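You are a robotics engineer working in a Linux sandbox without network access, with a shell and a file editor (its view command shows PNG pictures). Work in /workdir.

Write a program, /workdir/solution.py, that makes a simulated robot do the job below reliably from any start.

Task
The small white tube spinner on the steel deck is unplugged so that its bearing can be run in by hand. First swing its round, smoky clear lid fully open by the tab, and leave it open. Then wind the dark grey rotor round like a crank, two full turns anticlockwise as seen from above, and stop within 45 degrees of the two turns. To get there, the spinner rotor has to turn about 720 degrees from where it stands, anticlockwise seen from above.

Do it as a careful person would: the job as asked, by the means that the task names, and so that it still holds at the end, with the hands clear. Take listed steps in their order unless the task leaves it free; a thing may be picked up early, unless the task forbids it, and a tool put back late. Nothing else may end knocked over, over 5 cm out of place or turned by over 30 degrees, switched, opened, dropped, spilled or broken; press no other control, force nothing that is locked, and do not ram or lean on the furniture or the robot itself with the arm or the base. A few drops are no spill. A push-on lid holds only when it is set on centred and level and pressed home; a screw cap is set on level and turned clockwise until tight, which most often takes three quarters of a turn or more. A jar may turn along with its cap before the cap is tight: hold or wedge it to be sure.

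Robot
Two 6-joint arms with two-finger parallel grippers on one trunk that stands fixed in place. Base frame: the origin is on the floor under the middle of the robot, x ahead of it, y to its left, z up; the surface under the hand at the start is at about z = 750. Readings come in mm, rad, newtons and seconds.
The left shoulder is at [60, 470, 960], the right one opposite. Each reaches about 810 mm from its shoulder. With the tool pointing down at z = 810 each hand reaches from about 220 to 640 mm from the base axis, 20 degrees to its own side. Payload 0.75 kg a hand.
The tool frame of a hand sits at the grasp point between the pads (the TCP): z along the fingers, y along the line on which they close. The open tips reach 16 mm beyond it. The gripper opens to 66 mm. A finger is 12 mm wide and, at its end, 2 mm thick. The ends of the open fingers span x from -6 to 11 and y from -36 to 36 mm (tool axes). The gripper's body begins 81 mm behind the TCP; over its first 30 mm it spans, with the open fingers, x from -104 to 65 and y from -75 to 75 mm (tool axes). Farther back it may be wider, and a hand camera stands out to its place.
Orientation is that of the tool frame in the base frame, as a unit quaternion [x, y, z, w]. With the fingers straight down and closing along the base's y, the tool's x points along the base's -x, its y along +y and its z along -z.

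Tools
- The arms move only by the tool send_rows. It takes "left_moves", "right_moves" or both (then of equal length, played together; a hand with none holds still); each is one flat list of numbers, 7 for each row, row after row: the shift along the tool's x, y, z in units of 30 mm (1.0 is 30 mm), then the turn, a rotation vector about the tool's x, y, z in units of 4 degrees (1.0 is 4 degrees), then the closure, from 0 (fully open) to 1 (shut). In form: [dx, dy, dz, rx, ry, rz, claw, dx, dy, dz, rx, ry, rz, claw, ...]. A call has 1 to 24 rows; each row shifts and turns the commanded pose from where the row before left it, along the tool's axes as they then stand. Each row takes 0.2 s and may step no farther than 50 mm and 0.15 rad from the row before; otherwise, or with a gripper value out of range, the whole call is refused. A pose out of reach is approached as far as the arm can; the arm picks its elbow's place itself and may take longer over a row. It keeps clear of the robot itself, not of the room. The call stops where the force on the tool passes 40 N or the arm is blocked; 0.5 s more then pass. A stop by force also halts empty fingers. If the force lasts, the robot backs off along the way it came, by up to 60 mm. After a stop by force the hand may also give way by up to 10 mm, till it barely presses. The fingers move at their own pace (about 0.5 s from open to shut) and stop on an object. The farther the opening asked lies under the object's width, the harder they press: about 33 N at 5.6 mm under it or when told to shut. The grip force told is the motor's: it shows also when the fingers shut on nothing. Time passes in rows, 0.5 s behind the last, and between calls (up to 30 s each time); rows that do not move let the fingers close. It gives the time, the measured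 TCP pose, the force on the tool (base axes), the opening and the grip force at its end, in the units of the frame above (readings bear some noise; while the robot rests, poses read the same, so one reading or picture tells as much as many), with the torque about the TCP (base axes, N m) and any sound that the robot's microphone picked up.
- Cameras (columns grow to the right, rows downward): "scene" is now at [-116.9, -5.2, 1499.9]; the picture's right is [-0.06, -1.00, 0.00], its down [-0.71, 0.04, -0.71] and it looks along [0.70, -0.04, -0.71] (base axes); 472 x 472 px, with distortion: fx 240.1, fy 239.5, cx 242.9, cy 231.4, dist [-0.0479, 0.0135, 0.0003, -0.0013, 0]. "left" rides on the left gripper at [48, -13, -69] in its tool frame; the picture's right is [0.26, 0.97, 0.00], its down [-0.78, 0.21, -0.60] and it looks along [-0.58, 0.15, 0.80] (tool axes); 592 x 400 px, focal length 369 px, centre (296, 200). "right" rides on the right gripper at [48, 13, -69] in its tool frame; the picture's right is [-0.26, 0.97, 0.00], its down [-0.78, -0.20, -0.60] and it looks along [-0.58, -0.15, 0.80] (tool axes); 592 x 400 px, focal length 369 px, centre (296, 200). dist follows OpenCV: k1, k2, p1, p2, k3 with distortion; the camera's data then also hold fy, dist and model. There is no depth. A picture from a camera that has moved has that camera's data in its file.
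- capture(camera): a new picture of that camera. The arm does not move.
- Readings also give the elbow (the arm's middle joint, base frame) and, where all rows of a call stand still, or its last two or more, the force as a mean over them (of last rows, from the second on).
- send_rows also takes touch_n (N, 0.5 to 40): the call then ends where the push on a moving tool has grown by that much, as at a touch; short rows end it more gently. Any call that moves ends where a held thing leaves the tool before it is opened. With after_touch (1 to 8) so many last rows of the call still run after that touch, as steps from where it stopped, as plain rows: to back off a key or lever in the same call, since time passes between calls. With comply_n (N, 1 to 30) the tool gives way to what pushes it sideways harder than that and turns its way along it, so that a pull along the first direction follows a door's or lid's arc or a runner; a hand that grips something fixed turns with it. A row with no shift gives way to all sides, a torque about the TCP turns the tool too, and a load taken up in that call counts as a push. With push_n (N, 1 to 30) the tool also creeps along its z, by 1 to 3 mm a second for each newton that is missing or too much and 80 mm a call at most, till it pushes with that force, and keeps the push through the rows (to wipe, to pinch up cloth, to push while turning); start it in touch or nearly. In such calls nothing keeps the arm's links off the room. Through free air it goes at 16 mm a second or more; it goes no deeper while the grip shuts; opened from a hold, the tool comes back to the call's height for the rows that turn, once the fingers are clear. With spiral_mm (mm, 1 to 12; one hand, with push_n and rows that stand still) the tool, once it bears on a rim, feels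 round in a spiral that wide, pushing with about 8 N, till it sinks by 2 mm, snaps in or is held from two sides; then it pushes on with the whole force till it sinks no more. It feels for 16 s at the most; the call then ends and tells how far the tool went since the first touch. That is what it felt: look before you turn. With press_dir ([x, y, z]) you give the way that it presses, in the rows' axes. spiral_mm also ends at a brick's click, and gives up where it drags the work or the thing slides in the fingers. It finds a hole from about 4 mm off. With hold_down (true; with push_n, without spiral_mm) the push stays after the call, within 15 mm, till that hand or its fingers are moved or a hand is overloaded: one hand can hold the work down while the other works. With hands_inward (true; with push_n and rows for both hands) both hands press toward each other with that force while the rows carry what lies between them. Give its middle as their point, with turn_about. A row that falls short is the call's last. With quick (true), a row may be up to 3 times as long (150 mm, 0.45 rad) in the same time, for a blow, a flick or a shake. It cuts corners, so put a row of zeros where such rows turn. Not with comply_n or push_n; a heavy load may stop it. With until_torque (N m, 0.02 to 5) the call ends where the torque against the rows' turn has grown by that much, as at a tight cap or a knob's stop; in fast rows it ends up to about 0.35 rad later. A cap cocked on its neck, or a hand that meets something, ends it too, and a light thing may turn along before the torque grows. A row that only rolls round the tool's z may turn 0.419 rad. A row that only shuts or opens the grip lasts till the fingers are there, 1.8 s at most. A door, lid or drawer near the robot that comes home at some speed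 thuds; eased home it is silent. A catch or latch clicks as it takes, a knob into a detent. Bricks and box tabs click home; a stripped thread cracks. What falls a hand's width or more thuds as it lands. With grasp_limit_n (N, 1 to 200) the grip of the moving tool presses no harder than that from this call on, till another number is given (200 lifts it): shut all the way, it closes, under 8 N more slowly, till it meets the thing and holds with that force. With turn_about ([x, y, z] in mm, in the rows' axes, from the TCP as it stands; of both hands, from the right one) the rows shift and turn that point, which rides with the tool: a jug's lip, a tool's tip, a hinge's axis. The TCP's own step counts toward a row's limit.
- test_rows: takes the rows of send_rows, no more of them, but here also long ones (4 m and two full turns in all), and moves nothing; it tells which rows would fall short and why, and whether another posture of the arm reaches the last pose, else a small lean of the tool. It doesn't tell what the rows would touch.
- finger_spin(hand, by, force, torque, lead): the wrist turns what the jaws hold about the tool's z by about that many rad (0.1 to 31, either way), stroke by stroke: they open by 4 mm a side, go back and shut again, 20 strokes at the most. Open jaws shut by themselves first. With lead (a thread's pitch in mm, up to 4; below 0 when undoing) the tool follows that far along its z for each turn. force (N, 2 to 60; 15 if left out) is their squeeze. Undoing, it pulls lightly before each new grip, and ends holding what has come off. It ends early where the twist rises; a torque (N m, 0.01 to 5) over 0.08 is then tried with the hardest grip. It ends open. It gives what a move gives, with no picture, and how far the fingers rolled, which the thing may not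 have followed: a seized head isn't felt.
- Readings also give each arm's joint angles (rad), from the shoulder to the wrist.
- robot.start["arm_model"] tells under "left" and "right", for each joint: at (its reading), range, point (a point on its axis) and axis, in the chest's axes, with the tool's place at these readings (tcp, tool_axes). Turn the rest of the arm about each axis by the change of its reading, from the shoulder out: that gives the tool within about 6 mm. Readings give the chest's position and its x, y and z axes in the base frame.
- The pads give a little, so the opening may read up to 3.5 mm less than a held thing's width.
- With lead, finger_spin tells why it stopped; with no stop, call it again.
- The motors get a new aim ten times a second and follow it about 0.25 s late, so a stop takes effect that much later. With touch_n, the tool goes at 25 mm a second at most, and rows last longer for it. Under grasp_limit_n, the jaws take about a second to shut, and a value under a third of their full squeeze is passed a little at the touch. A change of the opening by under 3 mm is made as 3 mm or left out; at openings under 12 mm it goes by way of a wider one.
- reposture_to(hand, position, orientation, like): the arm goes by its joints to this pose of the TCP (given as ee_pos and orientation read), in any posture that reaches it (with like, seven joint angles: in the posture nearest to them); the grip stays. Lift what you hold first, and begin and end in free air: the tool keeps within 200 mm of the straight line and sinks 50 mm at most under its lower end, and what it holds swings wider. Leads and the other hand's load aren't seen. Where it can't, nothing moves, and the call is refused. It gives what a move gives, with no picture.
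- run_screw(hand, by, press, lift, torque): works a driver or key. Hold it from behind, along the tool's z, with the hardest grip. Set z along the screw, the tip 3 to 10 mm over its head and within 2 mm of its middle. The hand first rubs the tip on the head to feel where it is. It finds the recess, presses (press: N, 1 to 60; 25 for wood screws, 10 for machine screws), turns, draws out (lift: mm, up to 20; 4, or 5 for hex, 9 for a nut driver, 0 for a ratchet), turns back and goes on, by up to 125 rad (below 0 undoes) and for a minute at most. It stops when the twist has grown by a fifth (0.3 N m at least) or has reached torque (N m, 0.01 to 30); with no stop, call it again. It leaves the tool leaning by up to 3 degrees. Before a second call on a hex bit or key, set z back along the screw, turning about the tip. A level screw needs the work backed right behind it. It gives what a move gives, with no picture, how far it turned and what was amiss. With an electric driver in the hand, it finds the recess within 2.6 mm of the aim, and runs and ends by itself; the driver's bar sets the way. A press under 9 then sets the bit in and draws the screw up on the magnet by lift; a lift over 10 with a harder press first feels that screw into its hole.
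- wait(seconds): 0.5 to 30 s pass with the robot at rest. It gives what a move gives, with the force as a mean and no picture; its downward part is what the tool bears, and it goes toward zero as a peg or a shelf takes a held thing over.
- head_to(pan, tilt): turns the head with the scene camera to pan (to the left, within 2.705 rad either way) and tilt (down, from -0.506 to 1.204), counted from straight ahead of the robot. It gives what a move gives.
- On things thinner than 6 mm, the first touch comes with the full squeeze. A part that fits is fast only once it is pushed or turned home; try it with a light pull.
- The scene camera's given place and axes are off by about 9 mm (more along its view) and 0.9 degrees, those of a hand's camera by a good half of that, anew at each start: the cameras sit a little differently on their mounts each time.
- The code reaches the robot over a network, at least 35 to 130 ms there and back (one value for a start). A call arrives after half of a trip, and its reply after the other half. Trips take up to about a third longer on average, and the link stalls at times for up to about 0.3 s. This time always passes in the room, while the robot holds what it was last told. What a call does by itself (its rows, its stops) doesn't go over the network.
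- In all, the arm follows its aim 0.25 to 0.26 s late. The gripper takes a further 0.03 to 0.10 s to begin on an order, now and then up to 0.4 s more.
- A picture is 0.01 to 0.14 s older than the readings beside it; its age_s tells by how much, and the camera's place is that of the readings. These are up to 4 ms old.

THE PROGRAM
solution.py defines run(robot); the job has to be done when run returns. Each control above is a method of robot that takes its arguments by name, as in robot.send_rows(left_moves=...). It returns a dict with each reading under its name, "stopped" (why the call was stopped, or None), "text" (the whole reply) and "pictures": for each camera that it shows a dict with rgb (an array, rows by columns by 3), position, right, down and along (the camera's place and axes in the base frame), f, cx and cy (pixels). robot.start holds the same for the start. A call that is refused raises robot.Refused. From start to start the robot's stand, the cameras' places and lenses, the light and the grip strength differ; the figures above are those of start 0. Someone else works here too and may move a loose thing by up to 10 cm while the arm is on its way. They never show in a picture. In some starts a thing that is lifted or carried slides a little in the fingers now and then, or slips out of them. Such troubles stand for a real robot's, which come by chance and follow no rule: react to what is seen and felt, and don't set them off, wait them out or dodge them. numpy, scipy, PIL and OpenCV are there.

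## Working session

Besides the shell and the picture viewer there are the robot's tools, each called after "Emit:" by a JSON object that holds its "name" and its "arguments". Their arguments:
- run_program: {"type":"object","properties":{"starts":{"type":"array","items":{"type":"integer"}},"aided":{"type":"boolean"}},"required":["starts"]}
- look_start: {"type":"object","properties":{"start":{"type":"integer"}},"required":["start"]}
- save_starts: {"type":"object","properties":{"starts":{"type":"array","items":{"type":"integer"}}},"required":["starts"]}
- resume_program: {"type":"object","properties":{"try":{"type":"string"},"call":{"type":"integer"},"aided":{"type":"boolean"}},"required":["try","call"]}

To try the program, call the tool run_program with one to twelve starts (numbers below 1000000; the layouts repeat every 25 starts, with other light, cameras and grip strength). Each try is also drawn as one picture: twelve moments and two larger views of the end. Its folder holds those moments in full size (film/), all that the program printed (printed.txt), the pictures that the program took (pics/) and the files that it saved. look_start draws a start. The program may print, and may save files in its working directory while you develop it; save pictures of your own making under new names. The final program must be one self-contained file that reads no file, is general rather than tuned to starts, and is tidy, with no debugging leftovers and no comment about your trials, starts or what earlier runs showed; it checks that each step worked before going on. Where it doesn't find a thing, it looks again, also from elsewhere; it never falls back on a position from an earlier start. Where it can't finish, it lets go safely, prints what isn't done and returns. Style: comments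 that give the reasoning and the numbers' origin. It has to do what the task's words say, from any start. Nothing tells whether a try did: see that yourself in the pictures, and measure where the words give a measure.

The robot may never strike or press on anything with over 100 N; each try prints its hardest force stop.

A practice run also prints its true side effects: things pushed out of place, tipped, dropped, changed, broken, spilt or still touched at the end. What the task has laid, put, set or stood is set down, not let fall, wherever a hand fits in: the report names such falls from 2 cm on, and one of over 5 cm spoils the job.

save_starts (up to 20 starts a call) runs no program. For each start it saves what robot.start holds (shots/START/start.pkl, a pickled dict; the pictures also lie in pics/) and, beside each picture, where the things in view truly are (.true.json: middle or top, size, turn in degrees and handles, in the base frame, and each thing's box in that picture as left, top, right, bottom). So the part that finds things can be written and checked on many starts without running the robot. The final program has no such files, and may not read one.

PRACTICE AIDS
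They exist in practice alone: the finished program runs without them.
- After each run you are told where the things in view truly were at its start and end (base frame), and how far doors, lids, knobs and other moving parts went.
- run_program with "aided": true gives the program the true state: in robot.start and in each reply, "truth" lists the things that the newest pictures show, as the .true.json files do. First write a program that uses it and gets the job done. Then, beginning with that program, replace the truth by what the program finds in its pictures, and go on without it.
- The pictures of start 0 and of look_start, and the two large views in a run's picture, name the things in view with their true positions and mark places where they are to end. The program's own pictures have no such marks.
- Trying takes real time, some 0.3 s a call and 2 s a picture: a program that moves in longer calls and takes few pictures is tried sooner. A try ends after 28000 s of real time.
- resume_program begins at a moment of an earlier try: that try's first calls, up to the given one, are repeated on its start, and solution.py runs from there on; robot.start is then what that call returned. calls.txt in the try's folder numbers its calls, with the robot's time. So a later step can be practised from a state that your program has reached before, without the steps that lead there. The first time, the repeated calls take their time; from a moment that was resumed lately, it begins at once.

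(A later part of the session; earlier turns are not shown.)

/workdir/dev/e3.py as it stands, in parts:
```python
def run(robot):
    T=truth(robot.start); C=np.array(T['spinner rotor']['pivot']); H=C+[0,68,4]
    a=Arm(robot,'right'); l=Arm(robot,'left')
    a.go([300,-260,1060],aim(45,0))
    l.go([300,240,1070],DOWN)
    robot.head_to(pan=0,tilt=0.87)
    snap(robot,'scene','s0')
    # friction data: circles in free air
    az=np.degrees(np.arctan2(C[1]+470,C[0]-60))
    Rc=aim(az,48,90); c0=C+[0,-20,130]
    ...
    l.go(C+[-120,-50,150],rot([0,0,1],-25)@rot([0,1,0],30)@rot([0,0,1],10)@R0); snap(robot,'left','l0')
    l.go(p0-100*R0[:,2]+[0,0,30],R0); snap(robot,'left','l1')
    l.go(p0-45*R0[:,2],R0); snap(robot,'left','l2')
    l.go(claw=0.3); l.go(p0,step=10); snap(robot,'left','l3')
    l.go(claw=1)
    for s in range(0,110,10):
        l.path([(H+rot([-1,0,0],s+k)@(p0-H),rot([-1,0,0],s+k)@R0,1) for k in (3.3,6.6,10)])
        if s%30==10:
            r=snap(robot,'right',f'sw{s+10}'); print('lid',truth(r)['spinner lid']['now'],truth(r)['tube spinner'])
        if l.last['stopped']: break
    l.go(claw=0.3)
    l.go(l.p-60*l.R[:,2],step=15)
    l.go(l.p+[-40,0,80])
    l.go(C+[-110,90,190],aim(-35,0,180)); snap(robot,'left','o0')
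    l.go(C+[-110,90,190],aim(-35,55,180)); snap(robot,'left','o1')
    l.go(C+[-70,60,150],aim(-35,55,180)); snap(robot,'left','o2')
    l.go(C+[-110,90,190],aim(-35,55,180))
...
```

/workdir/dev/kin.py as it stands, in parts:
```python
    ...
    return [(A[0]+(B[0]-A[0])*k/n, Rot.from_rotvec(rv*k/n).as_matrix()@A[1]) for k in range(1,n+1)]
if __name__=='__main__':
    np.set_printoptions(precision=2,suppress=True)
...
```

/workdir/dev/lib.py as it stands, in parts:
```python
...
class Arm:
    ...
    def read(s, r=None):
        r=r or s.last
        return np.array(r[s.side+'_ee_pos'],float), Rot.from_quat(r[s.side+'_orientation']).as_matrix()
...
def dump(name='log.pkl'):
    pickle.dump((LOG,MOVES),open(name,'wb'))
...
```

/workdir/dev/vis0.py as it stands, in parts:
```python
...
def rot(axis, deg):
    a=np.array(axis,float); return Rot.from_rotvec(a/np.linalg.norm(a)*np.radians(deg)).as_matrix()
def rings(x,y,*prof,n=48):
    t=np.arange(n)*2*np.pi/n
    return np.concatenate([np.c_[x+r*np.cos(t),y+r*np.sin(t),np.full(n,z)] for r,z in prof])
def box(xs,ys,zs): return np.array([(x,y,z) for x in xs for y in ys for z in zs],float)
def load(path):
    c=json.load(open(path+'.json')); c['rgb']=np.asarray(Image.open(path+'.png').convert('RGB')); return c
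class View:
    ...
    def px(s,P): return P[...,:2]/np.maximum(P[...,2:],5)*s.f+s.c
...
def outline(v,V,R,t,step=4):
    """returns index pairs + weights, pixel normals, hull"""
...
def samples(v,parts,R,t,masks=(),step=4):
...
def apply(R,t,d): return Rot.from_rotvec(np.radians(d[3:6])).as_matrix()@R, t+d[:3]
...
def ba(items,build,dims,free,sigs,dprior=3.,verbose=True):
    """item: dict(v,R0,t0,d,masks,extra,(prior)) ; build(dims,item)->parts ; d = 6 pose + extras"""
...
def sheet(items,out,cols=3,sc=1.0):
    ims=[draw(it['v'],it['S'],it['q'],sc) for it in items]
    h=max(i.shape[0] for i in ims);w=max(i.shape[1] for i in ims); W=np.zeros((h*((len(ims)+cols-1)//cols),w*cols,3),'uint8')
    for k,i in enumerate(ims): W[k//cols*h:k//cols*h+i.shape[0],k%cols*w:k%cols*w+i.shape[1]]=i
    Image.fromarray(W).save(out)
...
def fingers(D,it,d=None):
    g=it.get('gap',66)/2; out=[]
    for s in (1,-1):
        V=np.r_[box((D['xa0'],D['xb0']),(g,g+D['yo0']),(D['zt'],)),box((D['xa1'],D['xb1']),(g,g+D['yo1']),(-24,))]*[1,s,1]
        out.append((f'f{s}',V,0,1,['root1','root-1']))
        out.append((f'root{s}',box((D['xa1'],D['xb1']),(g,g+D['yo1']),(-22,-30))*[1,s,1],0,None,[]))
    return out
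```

View /workdir/z.png

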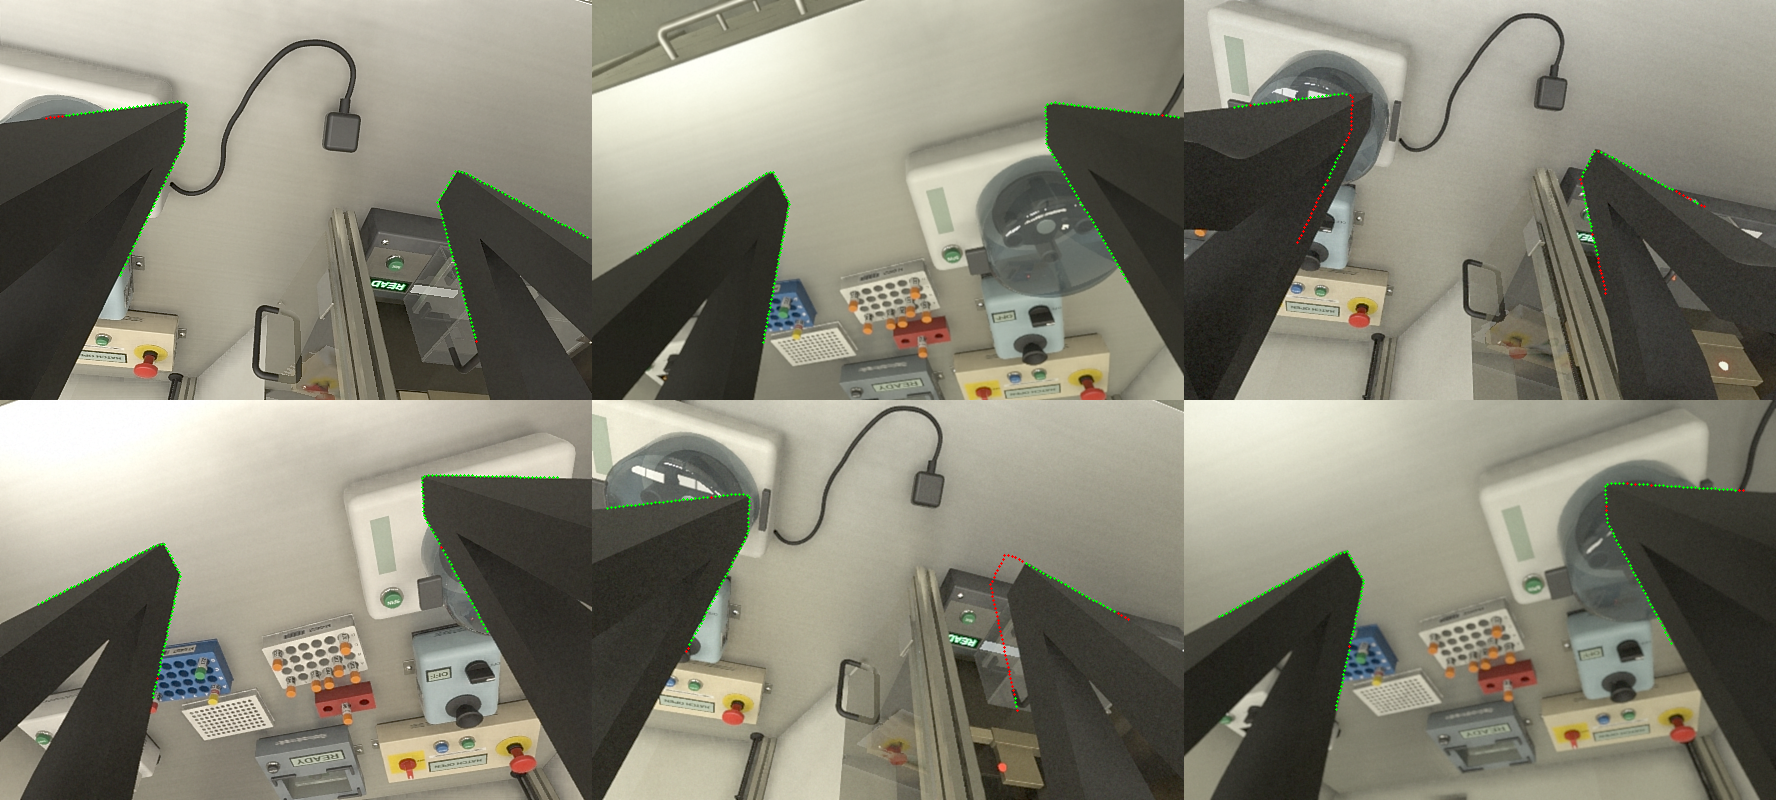

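```bash
cd /workdir/dev; cat >> vis0.py <<'EOF'
def coarse3(v,S,R,t,shifts,sig=2.5):
    G=[]
    for c in v.ch:
        b=cv2.GaussianBlur(c,(0,0),sig); G.append(np.dstack(np.gradient(b)[::-1])/v.level[...,None])
    G=np.stack(G); k=slice(None,None,max(1,len(S[0])//150))
    U=np.rint(v.px((S[8][k]@R.T+t)[None]+shifts[:,None])).astype(int); ok=(U>=0).all(-1)&(U<[v.w,v.h]).all(-1); U=np.clip(U,0,[v.w-1,v.h-1])
    g=(G[S[6][k][None],U[...,1],U[...,0]]*S[4][k]).sum(-1); g=g*S[7][k]
    sc=(np.tanh(g/0.03)*ok).mean(1); return shifts[sc.argmax()],sc.max()
def grid(*axes): return np.stack(np.meshgrid(*axes),-1).reshape(-1,len(axes)).astype(float)
def finger_item(d,side,pic=None):
    v=View(pic or d['pictures'][side]); R=Rot.from_quat(d[side+'_orientation']).as_matrix()
    it=dict(v=v,R0=v.R.T@R,t0=v.R.T@(np.array(d[side+'_ee_pos'])-v.p),d=np.zeros(6),prior=[3.5]*3+[.35]*3,gap=d[side+'_finger_gap'])
    S=samples(v,fingers(FD,it),it['R0'],it['t0']); g=np.arange(-11,11.1,1); it['d'][:3],_=coarse3(v,S,it['R0'],it['t0'],grid(g,g,np.arange(-12,13,2)))
    return it
FD=dict(xa0=-4.8,xb0=5.2,yo0=2,xa1=-11.5,xb1=16,yo1=10.5,zt=16)
EOF
cat > fing.py <<'EOF'
from vis0 import *
import pickle
np.set_printoptions(precision=2,suppress=True,linewidth=200)
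items=[]
for s in range(25):
    d=pickle.load(open(f'/workdir/shots/{s}/start.pkl','rb'))
    for side in ('left','right'): items.append(finger_item(d,side))
ba(items,fingers,FD,[],[5,4,3,2,2])
print(np.array([(it['q']>.35).mean() for it in items]))
ba(items,fingers,FD,['xa0','xb0','xa1','xb1','yo1','yo0','zt'],[2,2,1.5,1,1,1,1,1,1,1],dprior=3)
D=np.array([it['d'] for it in items]); print(D[::2].mean(0),D[1::2].mean(0),D.std(0),np.abs(D).max(0)); print(np.array([(it['q']>.35).mean() for it in items]))
sheet(sorted(items,key=lambda it:(it['q']>.35).mean())[:6],'/workdir/z.png')
EOF
python3 fing.py
```

```text
[0.98 0.99 0.88 0.99 0.93 0.95 1.   0.99 0.83 0.97 0.96 0.99 1.   0.99 0.86 0.95 0.92 0.99 0.93 0.98 0.96 0.99 0.95 0.97 0.93 0.96 0.88 0.99 0.88 0.99 0.94 0.96 1.   0.99 0.57 0.94 0.86 0.99 0.97
 0.96 0.97 0.98 1.   0.99 0.89 0.99 0.96 0.97 0.97 0.99]
{'xa0': 3.4, 'xb0': 9.8, 'yo0': -3.7, 'xa1': -8.7, 'xb1': 17.4, 'yo1': 14.0, 'zt': 11.5} 0.6365420909690003
[-0.87 -0.85  1.37  0.01  0.03 -0.06] [ 0.21 -0.74 -1.33 -0.04 -0.13 -0.07] [3.   2.97 6.15 0.22 0.16 0.18] [ 9.84 10.06 14.69  0.48  0.44  0.54]
[0.63 0.63 0.7  0.6  0.59 0.67 0.71 0.74 0.63 0.68 0.68 0.65 0.72 0.62 0.49 0.61 0.76 0.61 0.64 0.65 0.64 0.61 0.54 0.61 0.65 0.61 0.53 0.7  0.69 0.66 0.64 0.67 0.72 0.63 0.48 0.52 0.62 0.69 0.59
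 0.64 0.65 0.7  0.73 0.66 0.57 0.55 0.68 0.52 0.72 0.58]
```

```bash
cd /workdir/dev; sed -i "s/\['xa0','xb0','xa1','xb1','yo1','yo0','zt'\]/['xa0','xb0','xa1','xb1','yo1']/" fing.py; python3 fing.py | tail -4
cat > spin.py <<'EOF'
from vis0 import *
import pickle,glob,sys
np.set_printoptions(precision=1,suppress=True,linewidth=200)
SD=dict(lx0=-52.4,lx1=10.5,ly0=-109,ly1=-91.5,br=8.5,bz0=4,bz1=10,dr=50,dz0=2,dz1=7,rp=34.2,pr=9,hp=42.5,hr=6,hubr=8,hh=33.5,
 R=64,z0=1,z1=66,R2=58,z2=72,R3=30,z3=78,z4=80,tw=15,ty0=-84,ty1=-64,tz0=57.5,tz1=62.5,bx=75,by0=-125,by1=75,rr=10,hw=20,hy0=64,hy1=72,hz=8)
def rbox(D):
    r=D['rr']; k=np.radians([0,30,60,90]); S=np.array([(np.cos(a)*np.cos(b),np.sin(a)*np.cos(b),np.sin(b)) for a in k for b in k[:3]]+[(0,0,1)])*r
    return np.concatenate([np.array([x,y,z])+S*[sx,sy,sz] for x,sx in ((-D['bx']+r,-1),(D['bx']-r,1)) for y,sy in ((D['by0']+r,-1),(D['by1']-r,1)) for z,sz in ((-r,1),(-62+r,-1))])
def spinner(D,it,d):
    lid,phi=d[6],d[7]; H=np.array([0,68,4.]); L=rot([-1,0,0],lid); sw=lambda V:(V-H)@L.T+H
    posts=[f'p{k}' for k in range(4)]; dark=['lid','tab','disc','hinge']+posts
    P=[('lcd',box((D['lx0'],D['lx1']),(D['ly0'],D['ly1']),(0.3,)),1,1,dark+['btn']),
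       ('btn',rings(40,-98,(D['br'],D['bz0']),(D['br'],D['bz1']-1),(D['br']-1,D['bz1']),n=24),1,1,dark),
       ('lid',sw(rings(0,0,(D['R'],D['z0']),(D['R'],D['z1']),(D['R2'],D['z2']),(D['R3'],D['z3']),(1,D['z4']))),0,1,['tab','hinge']+(posts+['disc'] if it['open'] else [])),
       ('tab',sw(box((-D['tw'],D['tw']),(D['ty0'],D['ty1']),(D['tz0'],D['tz1']))),0,1,[] if it['open'] else ['lid']),
       ('hinge',box((-D['hw'],D['hw']),(D['hy0'],D['hy1']),(0,D['hz'])),0,1,['disc']+posts+([] if it['open'] else ['lid'])),
       ('body',rbox(D),0,0 if it.get('body') else None,dark+['btn'])]
    if it['open']:
        P.append(('disc',rings(0,0,(D['dr'],D['dz0']),(D['dr'],D['dz1'])),0,1,posts+['hubs']))
        P.append(('hubs',rings(0,0,(D['hubr'],D['dz1']),(D['hubr'],D['hh']),n=24),0,None,[]))
        P.append(('hub',rings(0,0,(D['hubr'],D['hh']),n=24),0,-1,[]))
        for k in range(4):
            x,y=D['rp']*np.cos(np.radians(phi+90*k)),D['rp']*np.sin(np.radians(phi+90*k))
            P.append((f'p{k}',rings(x,y,(D['pr'],D['dz1']),(D['pr'],D['hp']),n=24),0,1,['disc']+posts))
            P.append((f'h{k}',rings(x,y,(D['hr'],D['hp']),n=24),0,1,[]))
    return P
def getlog(run):
    L=pickle.load(open(glob.glob(f'/workdir/runs/{run}*/log.pkl')[0],'rb'))
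    return L[0] if isinstance(L,tuple) else L
def make(run,tags):
    L=getlog(run); out=[]; st=pickle.load(open('/workdir/shots/%s/start.pkl'%glob.glob(f'/workdir/runs/{run}*')[0].split('start')[1],'rb'))
    mount={}
    for side in ('left','right'):
        it=finger_item(st,side); ba([it],fingers,FD,[],[5,4,3,2,1,1]); mount[side]=(it['R0'],it['t0'],it['d'])
    last=None
    for tag,r in L:
        side=list(r['pictures'])[0]
        T={x['name']:x for x in r['truth']}; last={**(last or {}),**T}; T=last
        if side=='scene' or (tag,side[0]) not in tags: continue
        v=View(r['pictures'][side]); Rs=rot([0,0,1],T['tube spinner']['yaw']+90); O=np.array(T['spinner rotor']['pivot']); lid=T['spinner lid']['now']
        Rf,tf=apply(*mount[side]); g=r[side+'_finger_gap']/2
        masks=[outline(v,np.r_[box((-5,5),(g,g+2),(16,)),box((-16,27),(g,g+24),(-56,))]*[1,s,1],Rf,tf)[4] for s in (1,-1)]
        it=dict(v=v,R0=v.R.T@Rs,t0=v.R.T@(O-v.p),d=np.r_[np.zeros(6),lid,0],d0=np.r_[np.zeros(6),lid,0],prior=[20]*3+[4]*3+[.1,.5],open=lid>50,masks=masks,tag=(run,tag,side),r=r,Rs=Rs,O=O,mount=(Rf,tf))
        S=samples(v,spinner(SD,it,it['d']),it['R0'],it['t0'],masks); g=np.arange(-36,36.1,2); it['d'][:3],sc=coarse3(v,S,it['R0'],it['t0'],grid(g,g,np.arange(-24,25,6)))
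        out.append(it)
    return out
def report(it):
    v=it['v']; R,t=apply(it['R0'],it['t0'],it['d']); Rf,tf=it['mount']; side=it['tag'][2]; r=it['r']
    Rt=it['Rs']@R.T@Rf; pt=it['O']+it['Rs']@R.T@(tf-t); Rr=Rot.from_quat(r[side+'_orientation']).as_matrix()
    print(it['tag'],'q %.2f'%(it['q']>.35).mean(),'true-read',pt-r[side+'_ee_pos'],np.degrees(Rot.from_matrix(Rt@Rr.T).as_rotvec()),'at',np.array(r[side+'_ee_pos'])-it['O'])
if __name__=='__main__':
    items=make('005',[('f1','l'),('a','r'),('b','r'),('l0','l'),('l1','l'),('l2','l'),('l3','l'),('sw110','r'),('o1','l'),('o2','l'),('c','r'),('d','r'),('e','r'),('f','r')])
    items+=make('004',[('a','r'),('b','r'),('l0','l'),('l1','l'),('l2','l'),('sw105','r'),('c','r'),('d','r')])+make('003',[('a','r'),('b','r'),('c','r'),('d','r'),('e','r'),('f','r')])
    ba(items,spinner,SD,[],[8,8,6,6,5,4,4,3])
    free=[k for k in SD if k not in ('bx','by0','by1','rr','bz1')]
    ba(items,spinner,SD,free,[4,3,3,3,2,2,2,1.5,1.5,1,1,1,1],dprior=3)
    for it in items: report(it)
    pickle.dump(SD,open('SD.pkl','wb'))
    sheet(items[:15],'/workdir/z.png'); sheet(items[15:],'/workdir/z2.png')
EOF
python3 spin.py
```

```text
{'xa0': -2.0, 'xb0': 7.9, 'yo0': 2.0, 'xa1': -8.9, 'xb1': 18.7, 'yo1': 10.6, 'zt': 16.0} 0.9173218645047094
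[-0.44 -0.52  1.55 -0.34  0.98  0.43] [-0.15 -0.3  -1.57 -0.26 -1.14 -0.56] [2.97 2.98 6.6  0.45 1.11 0.53] [10.17  9.17 16.64  1.31  1.83  1.07]
[0.97 0.99 0.76 0.99 0.91 0.94 0.99 0.94 0.75 0.93 0.94 0.98 0.99 0.97 0.79 0.95 0.92 0.99 0.92 0.98 0.94 0.98 0.91 0.98 0.9  0.91 0.82 0.92 0.82 0.99 0.9  0.93 0.98 0.99 0.5  0.9  0.62 0.99 0.91
 0.98 0.96 0.94 1.   0.99 0.87 0.93 0.89 0.97 0.94 0.91]Traceback (most recent call last):
  File "/workdir/dev/spin.py", line 52, in <module>
    items=make('005',[('f1','l'),('a','r'),('b','r'),('l0','l'),('l1','l'),('l2','l'),('l3','l'),('sw110','r'),('o1','l'),('o2','l'),('c','r'),('d','r'),('e','r'),('f','r')])
  File "/workdir/dev/spin.py", line 41, in make
    Rf,tf=apply(*mount[side]); g=r[side+'_finger_gap']/2
                                 ~^^^^^^^^^^^^^^^^^^^^
KeyError: 'left_finger_gap'
```

View /workdir/z.png

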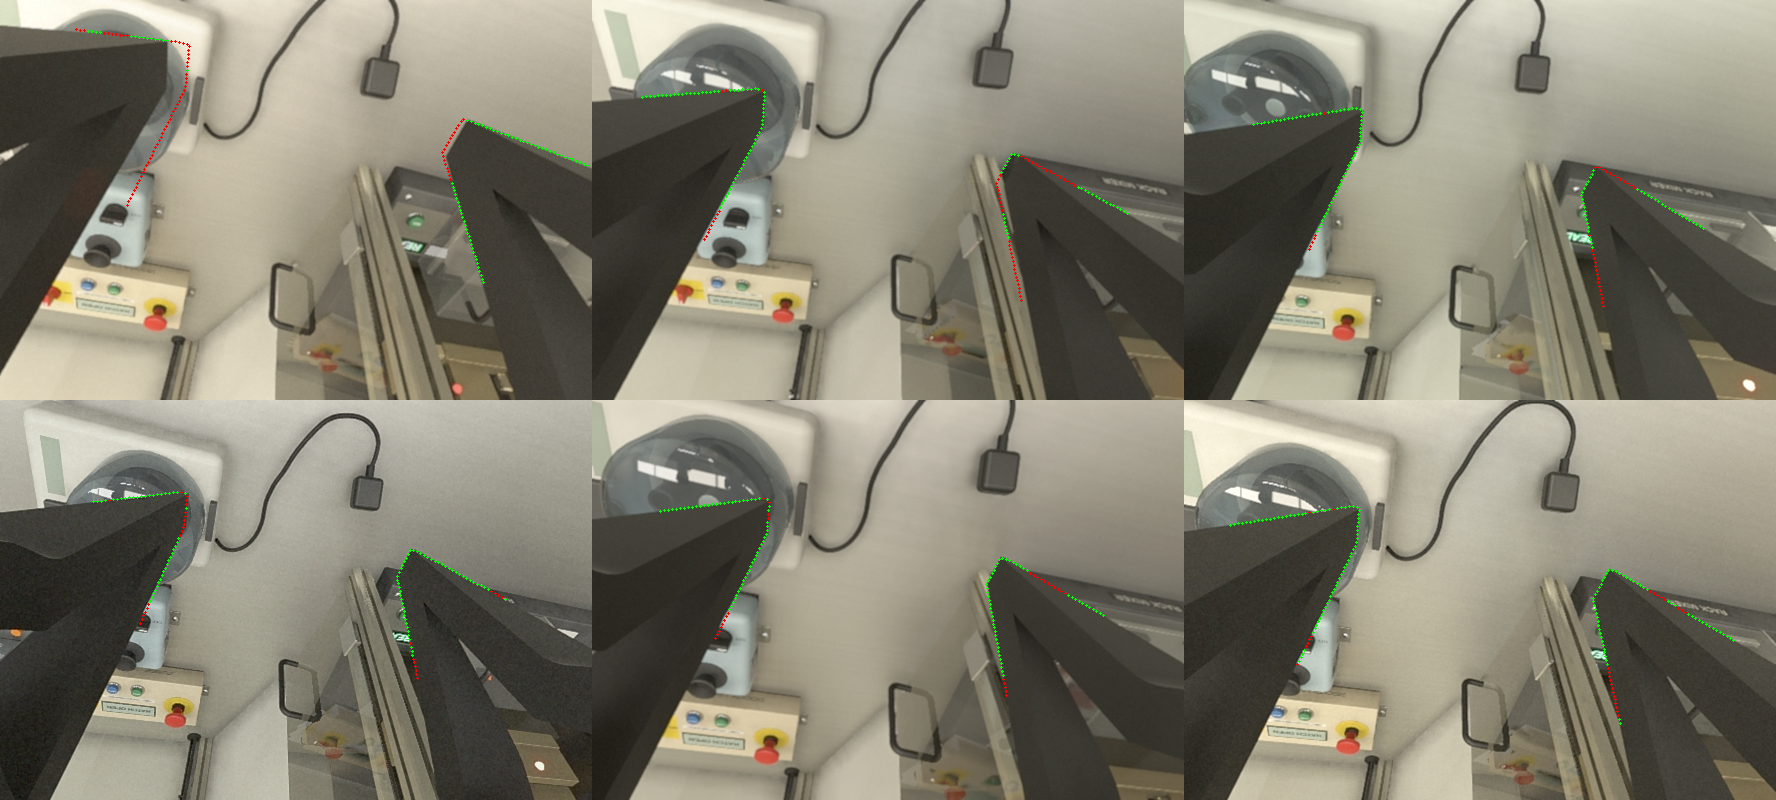

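```bash
cd /workdir/dev; python3 - <<'EOF'
s=open('vis0.py').read()
s=s.replace("(g,g+D['yo0']),(D['zt'],)),box((D['xa1'],D['xb1']),(g,g+D['yo1']),(-24,))","(g+D['g0'],g+D['g0']+D['yo0']),(D['zt'],)),box((D['xa1'],D['xb1']),(g+D['g1'],g+D['yo1']),(-24,))")
s=s.replace("FD=dict(xa0=-4.8,xb0=5.2,yo0=2,xa1=-11.5,xb1=16,yo1=10.5,zt=16)","FD=dict(xa0=-2.5,xb0=7.5,yo0=2,xa1=-9.2,xb1=18.3,yo1=10.5,zt=16,g0=0,g1=0)")
s=s.replace("g=np.arange(-11,11.1,1); it['d'][:3],_=coarse3(v,S,it['R0'],it['t0'],grid(g,g,np.arange(-12,13,2)))","g=np.arange(-13,13.1,1); it['d'][:3],_=coarse3(v,S,it['R0'],it['t0'],grid(g,g,np.arange(-24,25,2)))").replace("prior=[3.5]*3+[.35]*3,gap","prior=[3.5,3.5,7]+[.35]*3,gap")
open('vis0.py','w').write(s)
s=open('fing.py').read().replace("'yo1']","'yo1','g0','g1']")
open('fing.py','w').write(s)
EOF
python3 fing.py | tail -4
```

```text
{'xa0': -1.3, 'xb0': 8.5, 'yo0': 2.0, 'xa1': -15.2, 'xb1': 16.8, 'yo1': 18.3, 'zt': 16.0, 'g0': -0.4, 'g1': 3.3} 0.9505134135049508
[-0.11  0.37  0.58  0.03 -0.01  0.06] [-0.65  0.53 -2.45 -0.05  0.04 -0.16] [3.04 2.91 7.03 0.24 0.14 0.22] [10.92  6.45 16.15  0.53  0.35  0.63]
[0.97 0.99 0.84 0.99 0.93 0.96 1.   1.   0.83 0.94 0.93 0.99 1.   0.98 0.89 0.96 0.86 0.99 0.92 0.98 0.94 0.97 0.94 0.98 0.93 0.96 0.86 0.97 0.84 0.98 0.93 0.97 0.99 0.99 0.94 1.   0.84 0.98 0.93
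 0.97 0.98 0.96 1.   0.98 0.88 1.   0.93 0.98 0.95 0.99]
```

```bash
cd /workdir/dev; python3 - <<'EOF'
s=open('vis0.py').read()
s=s.replace("FD=dict(xa0=-2.5,xb0=7.5,yo0=2,xa1=-9.2,xb1=18.3,yo1=10.5,zt=16,g0=0,g1=0)","FD=dict(xa0=-1.5,xb0=8.3,yo0=2,xa1=-15.4,xb1=16.6,yo1=18.3,zt=16,g0=-0.4,g1=3.3)")
open('vis0.py','w').write(s)
s=open('spin.py').read()
s=s.replace("g=r[side+'_finger_gap']/2","g=23 if (run,tag,side) in [('005','l3','left'),('005','o1','left'),('005','o2','left'),('004','l1','left'),('004','l2','left')] else 33")
s=s.replace("np.r_[box((-5,5),(g,g+2),(16,)),box((-16,27),(g,g+24),(-56,))]","np.r_[box((-1.5,8.3),(g-.4,g+2),(16,)),box((-24,22),(g+5,g+29),(-48,))]")
s=s.replace("mount=(Rf,tf))","mount=(Rf,tf),Rr=v.R@mount[side][0],pr=v.p+v.R@mount[side][1])")
s=s.replace("Rr=Rot.from_quat(r[side+'_orientation']).as_matrix()","Rr=it['Rr']").replace("pt-r[side+'_ee_pos']","pt-it['pr']").replace("np.array(r[side+'_ee_pos'])-it['O']","it['pr']-it['O']")
s=s.replace("np.arange(-24,25,6)","np.arange(-30,31,6)")
open('spin.py','w').write(s)
EOF
python3 spin.py
```

```text
{'lx0': -52.9, 'lx1': 8.7, 'ly0': -106.8, 'ly1': -89.0, 'br': 9.0, 'bz0': 3.1, 'bz1': 10.0, 'dr': 46.7, 'dz0': 2.9, 'dz1': 7.6, 'rp': 32.9, 'pr': 10.1, 'hp': 42.1, 'hr': 7.2, 'hubr': 9.0, 'hh': 31.7, 'R': 63.0, 'z0': 0.3, 'z1': 66.9, 'R2': 59.0, 'z2': 71.3, 'R3': 31.5, 'z3': 76.4, 'z4': 76.8, 'tw': 15.5, 'ty0': -81.4, 'ty1': -62.9, 'tz0': 56.6, 'tz1': 62.8, 'bx': 75.0, 'by0': -125.0, 'by1': 75.0, 'rr': 10.0, 'hw': 24.7, 'hy0': 65.4, 'hy1': 73.2, 'hz': 8.2} 0.8316487678956364
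('005', 'f1', 'left') q 0.92 true-read [ 0.6  2.  -0.1] [ 2.5 -1.5  0.7] at [-100.2  -27.6  282.1]
('005', 'a', 'right') q 0.96 true-read [0.8 1.6 4.9] [ 0.8  1.3 -0.9] at [-110.6 -132.3  193.9]
('005', 'b', 'right') q 0.98 true-read [-6.3  3.7  4. ] [ 0.1 -0.4 -1.8] at [ -27.7 -228.5  186.7]
('005', 'l0', 'left') q 0.89 true-read [ 2.6 -3.8  8.9] [ 0.3 -1.8 -1.1] at [-118.7  -51.1  154.8]
('005', 'l1', 'left') q 0.70 true-read [ -5.3 -11.7  10.1] [ 0.1 -2.3 -2.1] at [-99.8 -58.3  89.2]
('005', 'l2', 'left') q 0.72 true-read [ -4.5 -12.5   9.1] [ 0.7 -2.4 -2.2] at [-47.7 -67.7  61.3]
('005', 'l3', 'left') q 0.72 true-read [ -5.7 -12.6   9.7] [ 0.9 -2.4 -1.8] at [ -6.2 -76.1  61.2]
('005', 'sw110', 'right') q 0.88 true-read [-2.   1.5  2.3] [ 0.9  0.7 -1.2] at [ -32.3 -231.5  189.8]
('005', 'o1', 'left') q 0.88 true-read [ 3.4 -1.5  2.1] [ 1.9 -1.5 -1. ] at [-110.3   88.7  184.8]
('005', 'o2', 'left') q 0.94 true-read [ 4.1 -5.   6.6] [ 1.8 -1.4 -1.5] at [-75.9  61.4 151.1]
('005', 'c', 'right') q 1.00 true-read [-1.  -0.5  3.7] [ 1.1  1.1 -1.2] at [-41.5 -79.4 147.9]
('005', 'd', 'right') q 0.99 true-read [-1.4 -0.8  3.4] [ 1.3  0.9 -1.4] at [-25.  -43.   91.8]
('005', 'e', 'right') q 0.95 true-read [-1.4 -0.3  3.1] [ 0.9  0.9 -1.4] at [-43.4 -78.2 125.4]
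('005', 'f', 'right') q 0.98 true-read [-1.6 -0.7  2.5] [ 0.9  0.8 -1.4] at [ -0.7  -5.6 115.8]
('004', 'a', 'right') q 0.90 true-read [ 2.5  4.8 -0.2] [-2.2 -2.9 -2.2] at [ -62.1 -141.8  174.9]
('004', 'b', 'right') q 0.84 true-read [0.8 4.9 2.8] [-3.9 -2.8 -2.4] at [ -20.  -198.1  159.6]
('004', 'l0', 'left') q 0.76 true-read [-1.7 -1.2 -0.1] [-1.6 -0.8 -1. ] at [-111.2  -28.1  114.8]
('004', 'l1', 'left') q 0.72 true-read [-0.3 -3.8  0.5] [-0.1 -0.6 -0.5] at [-62.7 -65.7  62.7]
('004', 'l2', 'left') q 0.72 true-read [-1.2 -2.8  0.3] [-1.3 -0.4 -0.4] at [ -6.  -75.9  63.3]
('004', 'sw105', 'right') q 0.80 true-read [ 0.5  2.  -1. ] [-2.7 -3.3 -2.1] at [ -21.6 -209.4  164.2]
('004', 'c', 'right') q 0.79 true-read [-2.8  4.7 -1.2] [-1.6 -3.4 -2. ] at [-41.8 -93.3 145. ]
('004', 'd', 'right') q 0.73 true-read [-6.5  6.7 -1.5] [-0.8 -2.5 -0.7] at [-39.5 -71.6  87.1]
('003', 'a', 'right') q 0.94 true-read [-2.6  6.5 -3.3] [-1.1 -4.2 -4.6] at [-123.   -37.6  200.5]
('003', 'b', 'right') q 0.83 true-read [ 1.2  5.6 -1.8] [-1.7 -3.7 -3.1] at [-92.7 -55.6 129.6]
('003', 'c', 'right') q 0.91 true-read [-1.6  6.4 -3.8] [-1.9 -4.4 -4.2] at [-82.3 -51.8 158.3]
('003', 'd', 'right') q 0.37 true-read [-6.6  7.  18.4] [-0.2  1.9 -2.5] at [-56.5 -51.9 105.7]
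('003', 'e', 'right') q 0.74 true-read [-6.   7.5  1.6] [ 1.2 -4.6 -0.6] at [ -52.2 -184.8   94. ]
('003', 'f', 'right') q 0.71 true-read [-9.3  6.5 -1.5] [-1.1 -1.3  0.2] at [ -36.7 -171.3   62. ]
```

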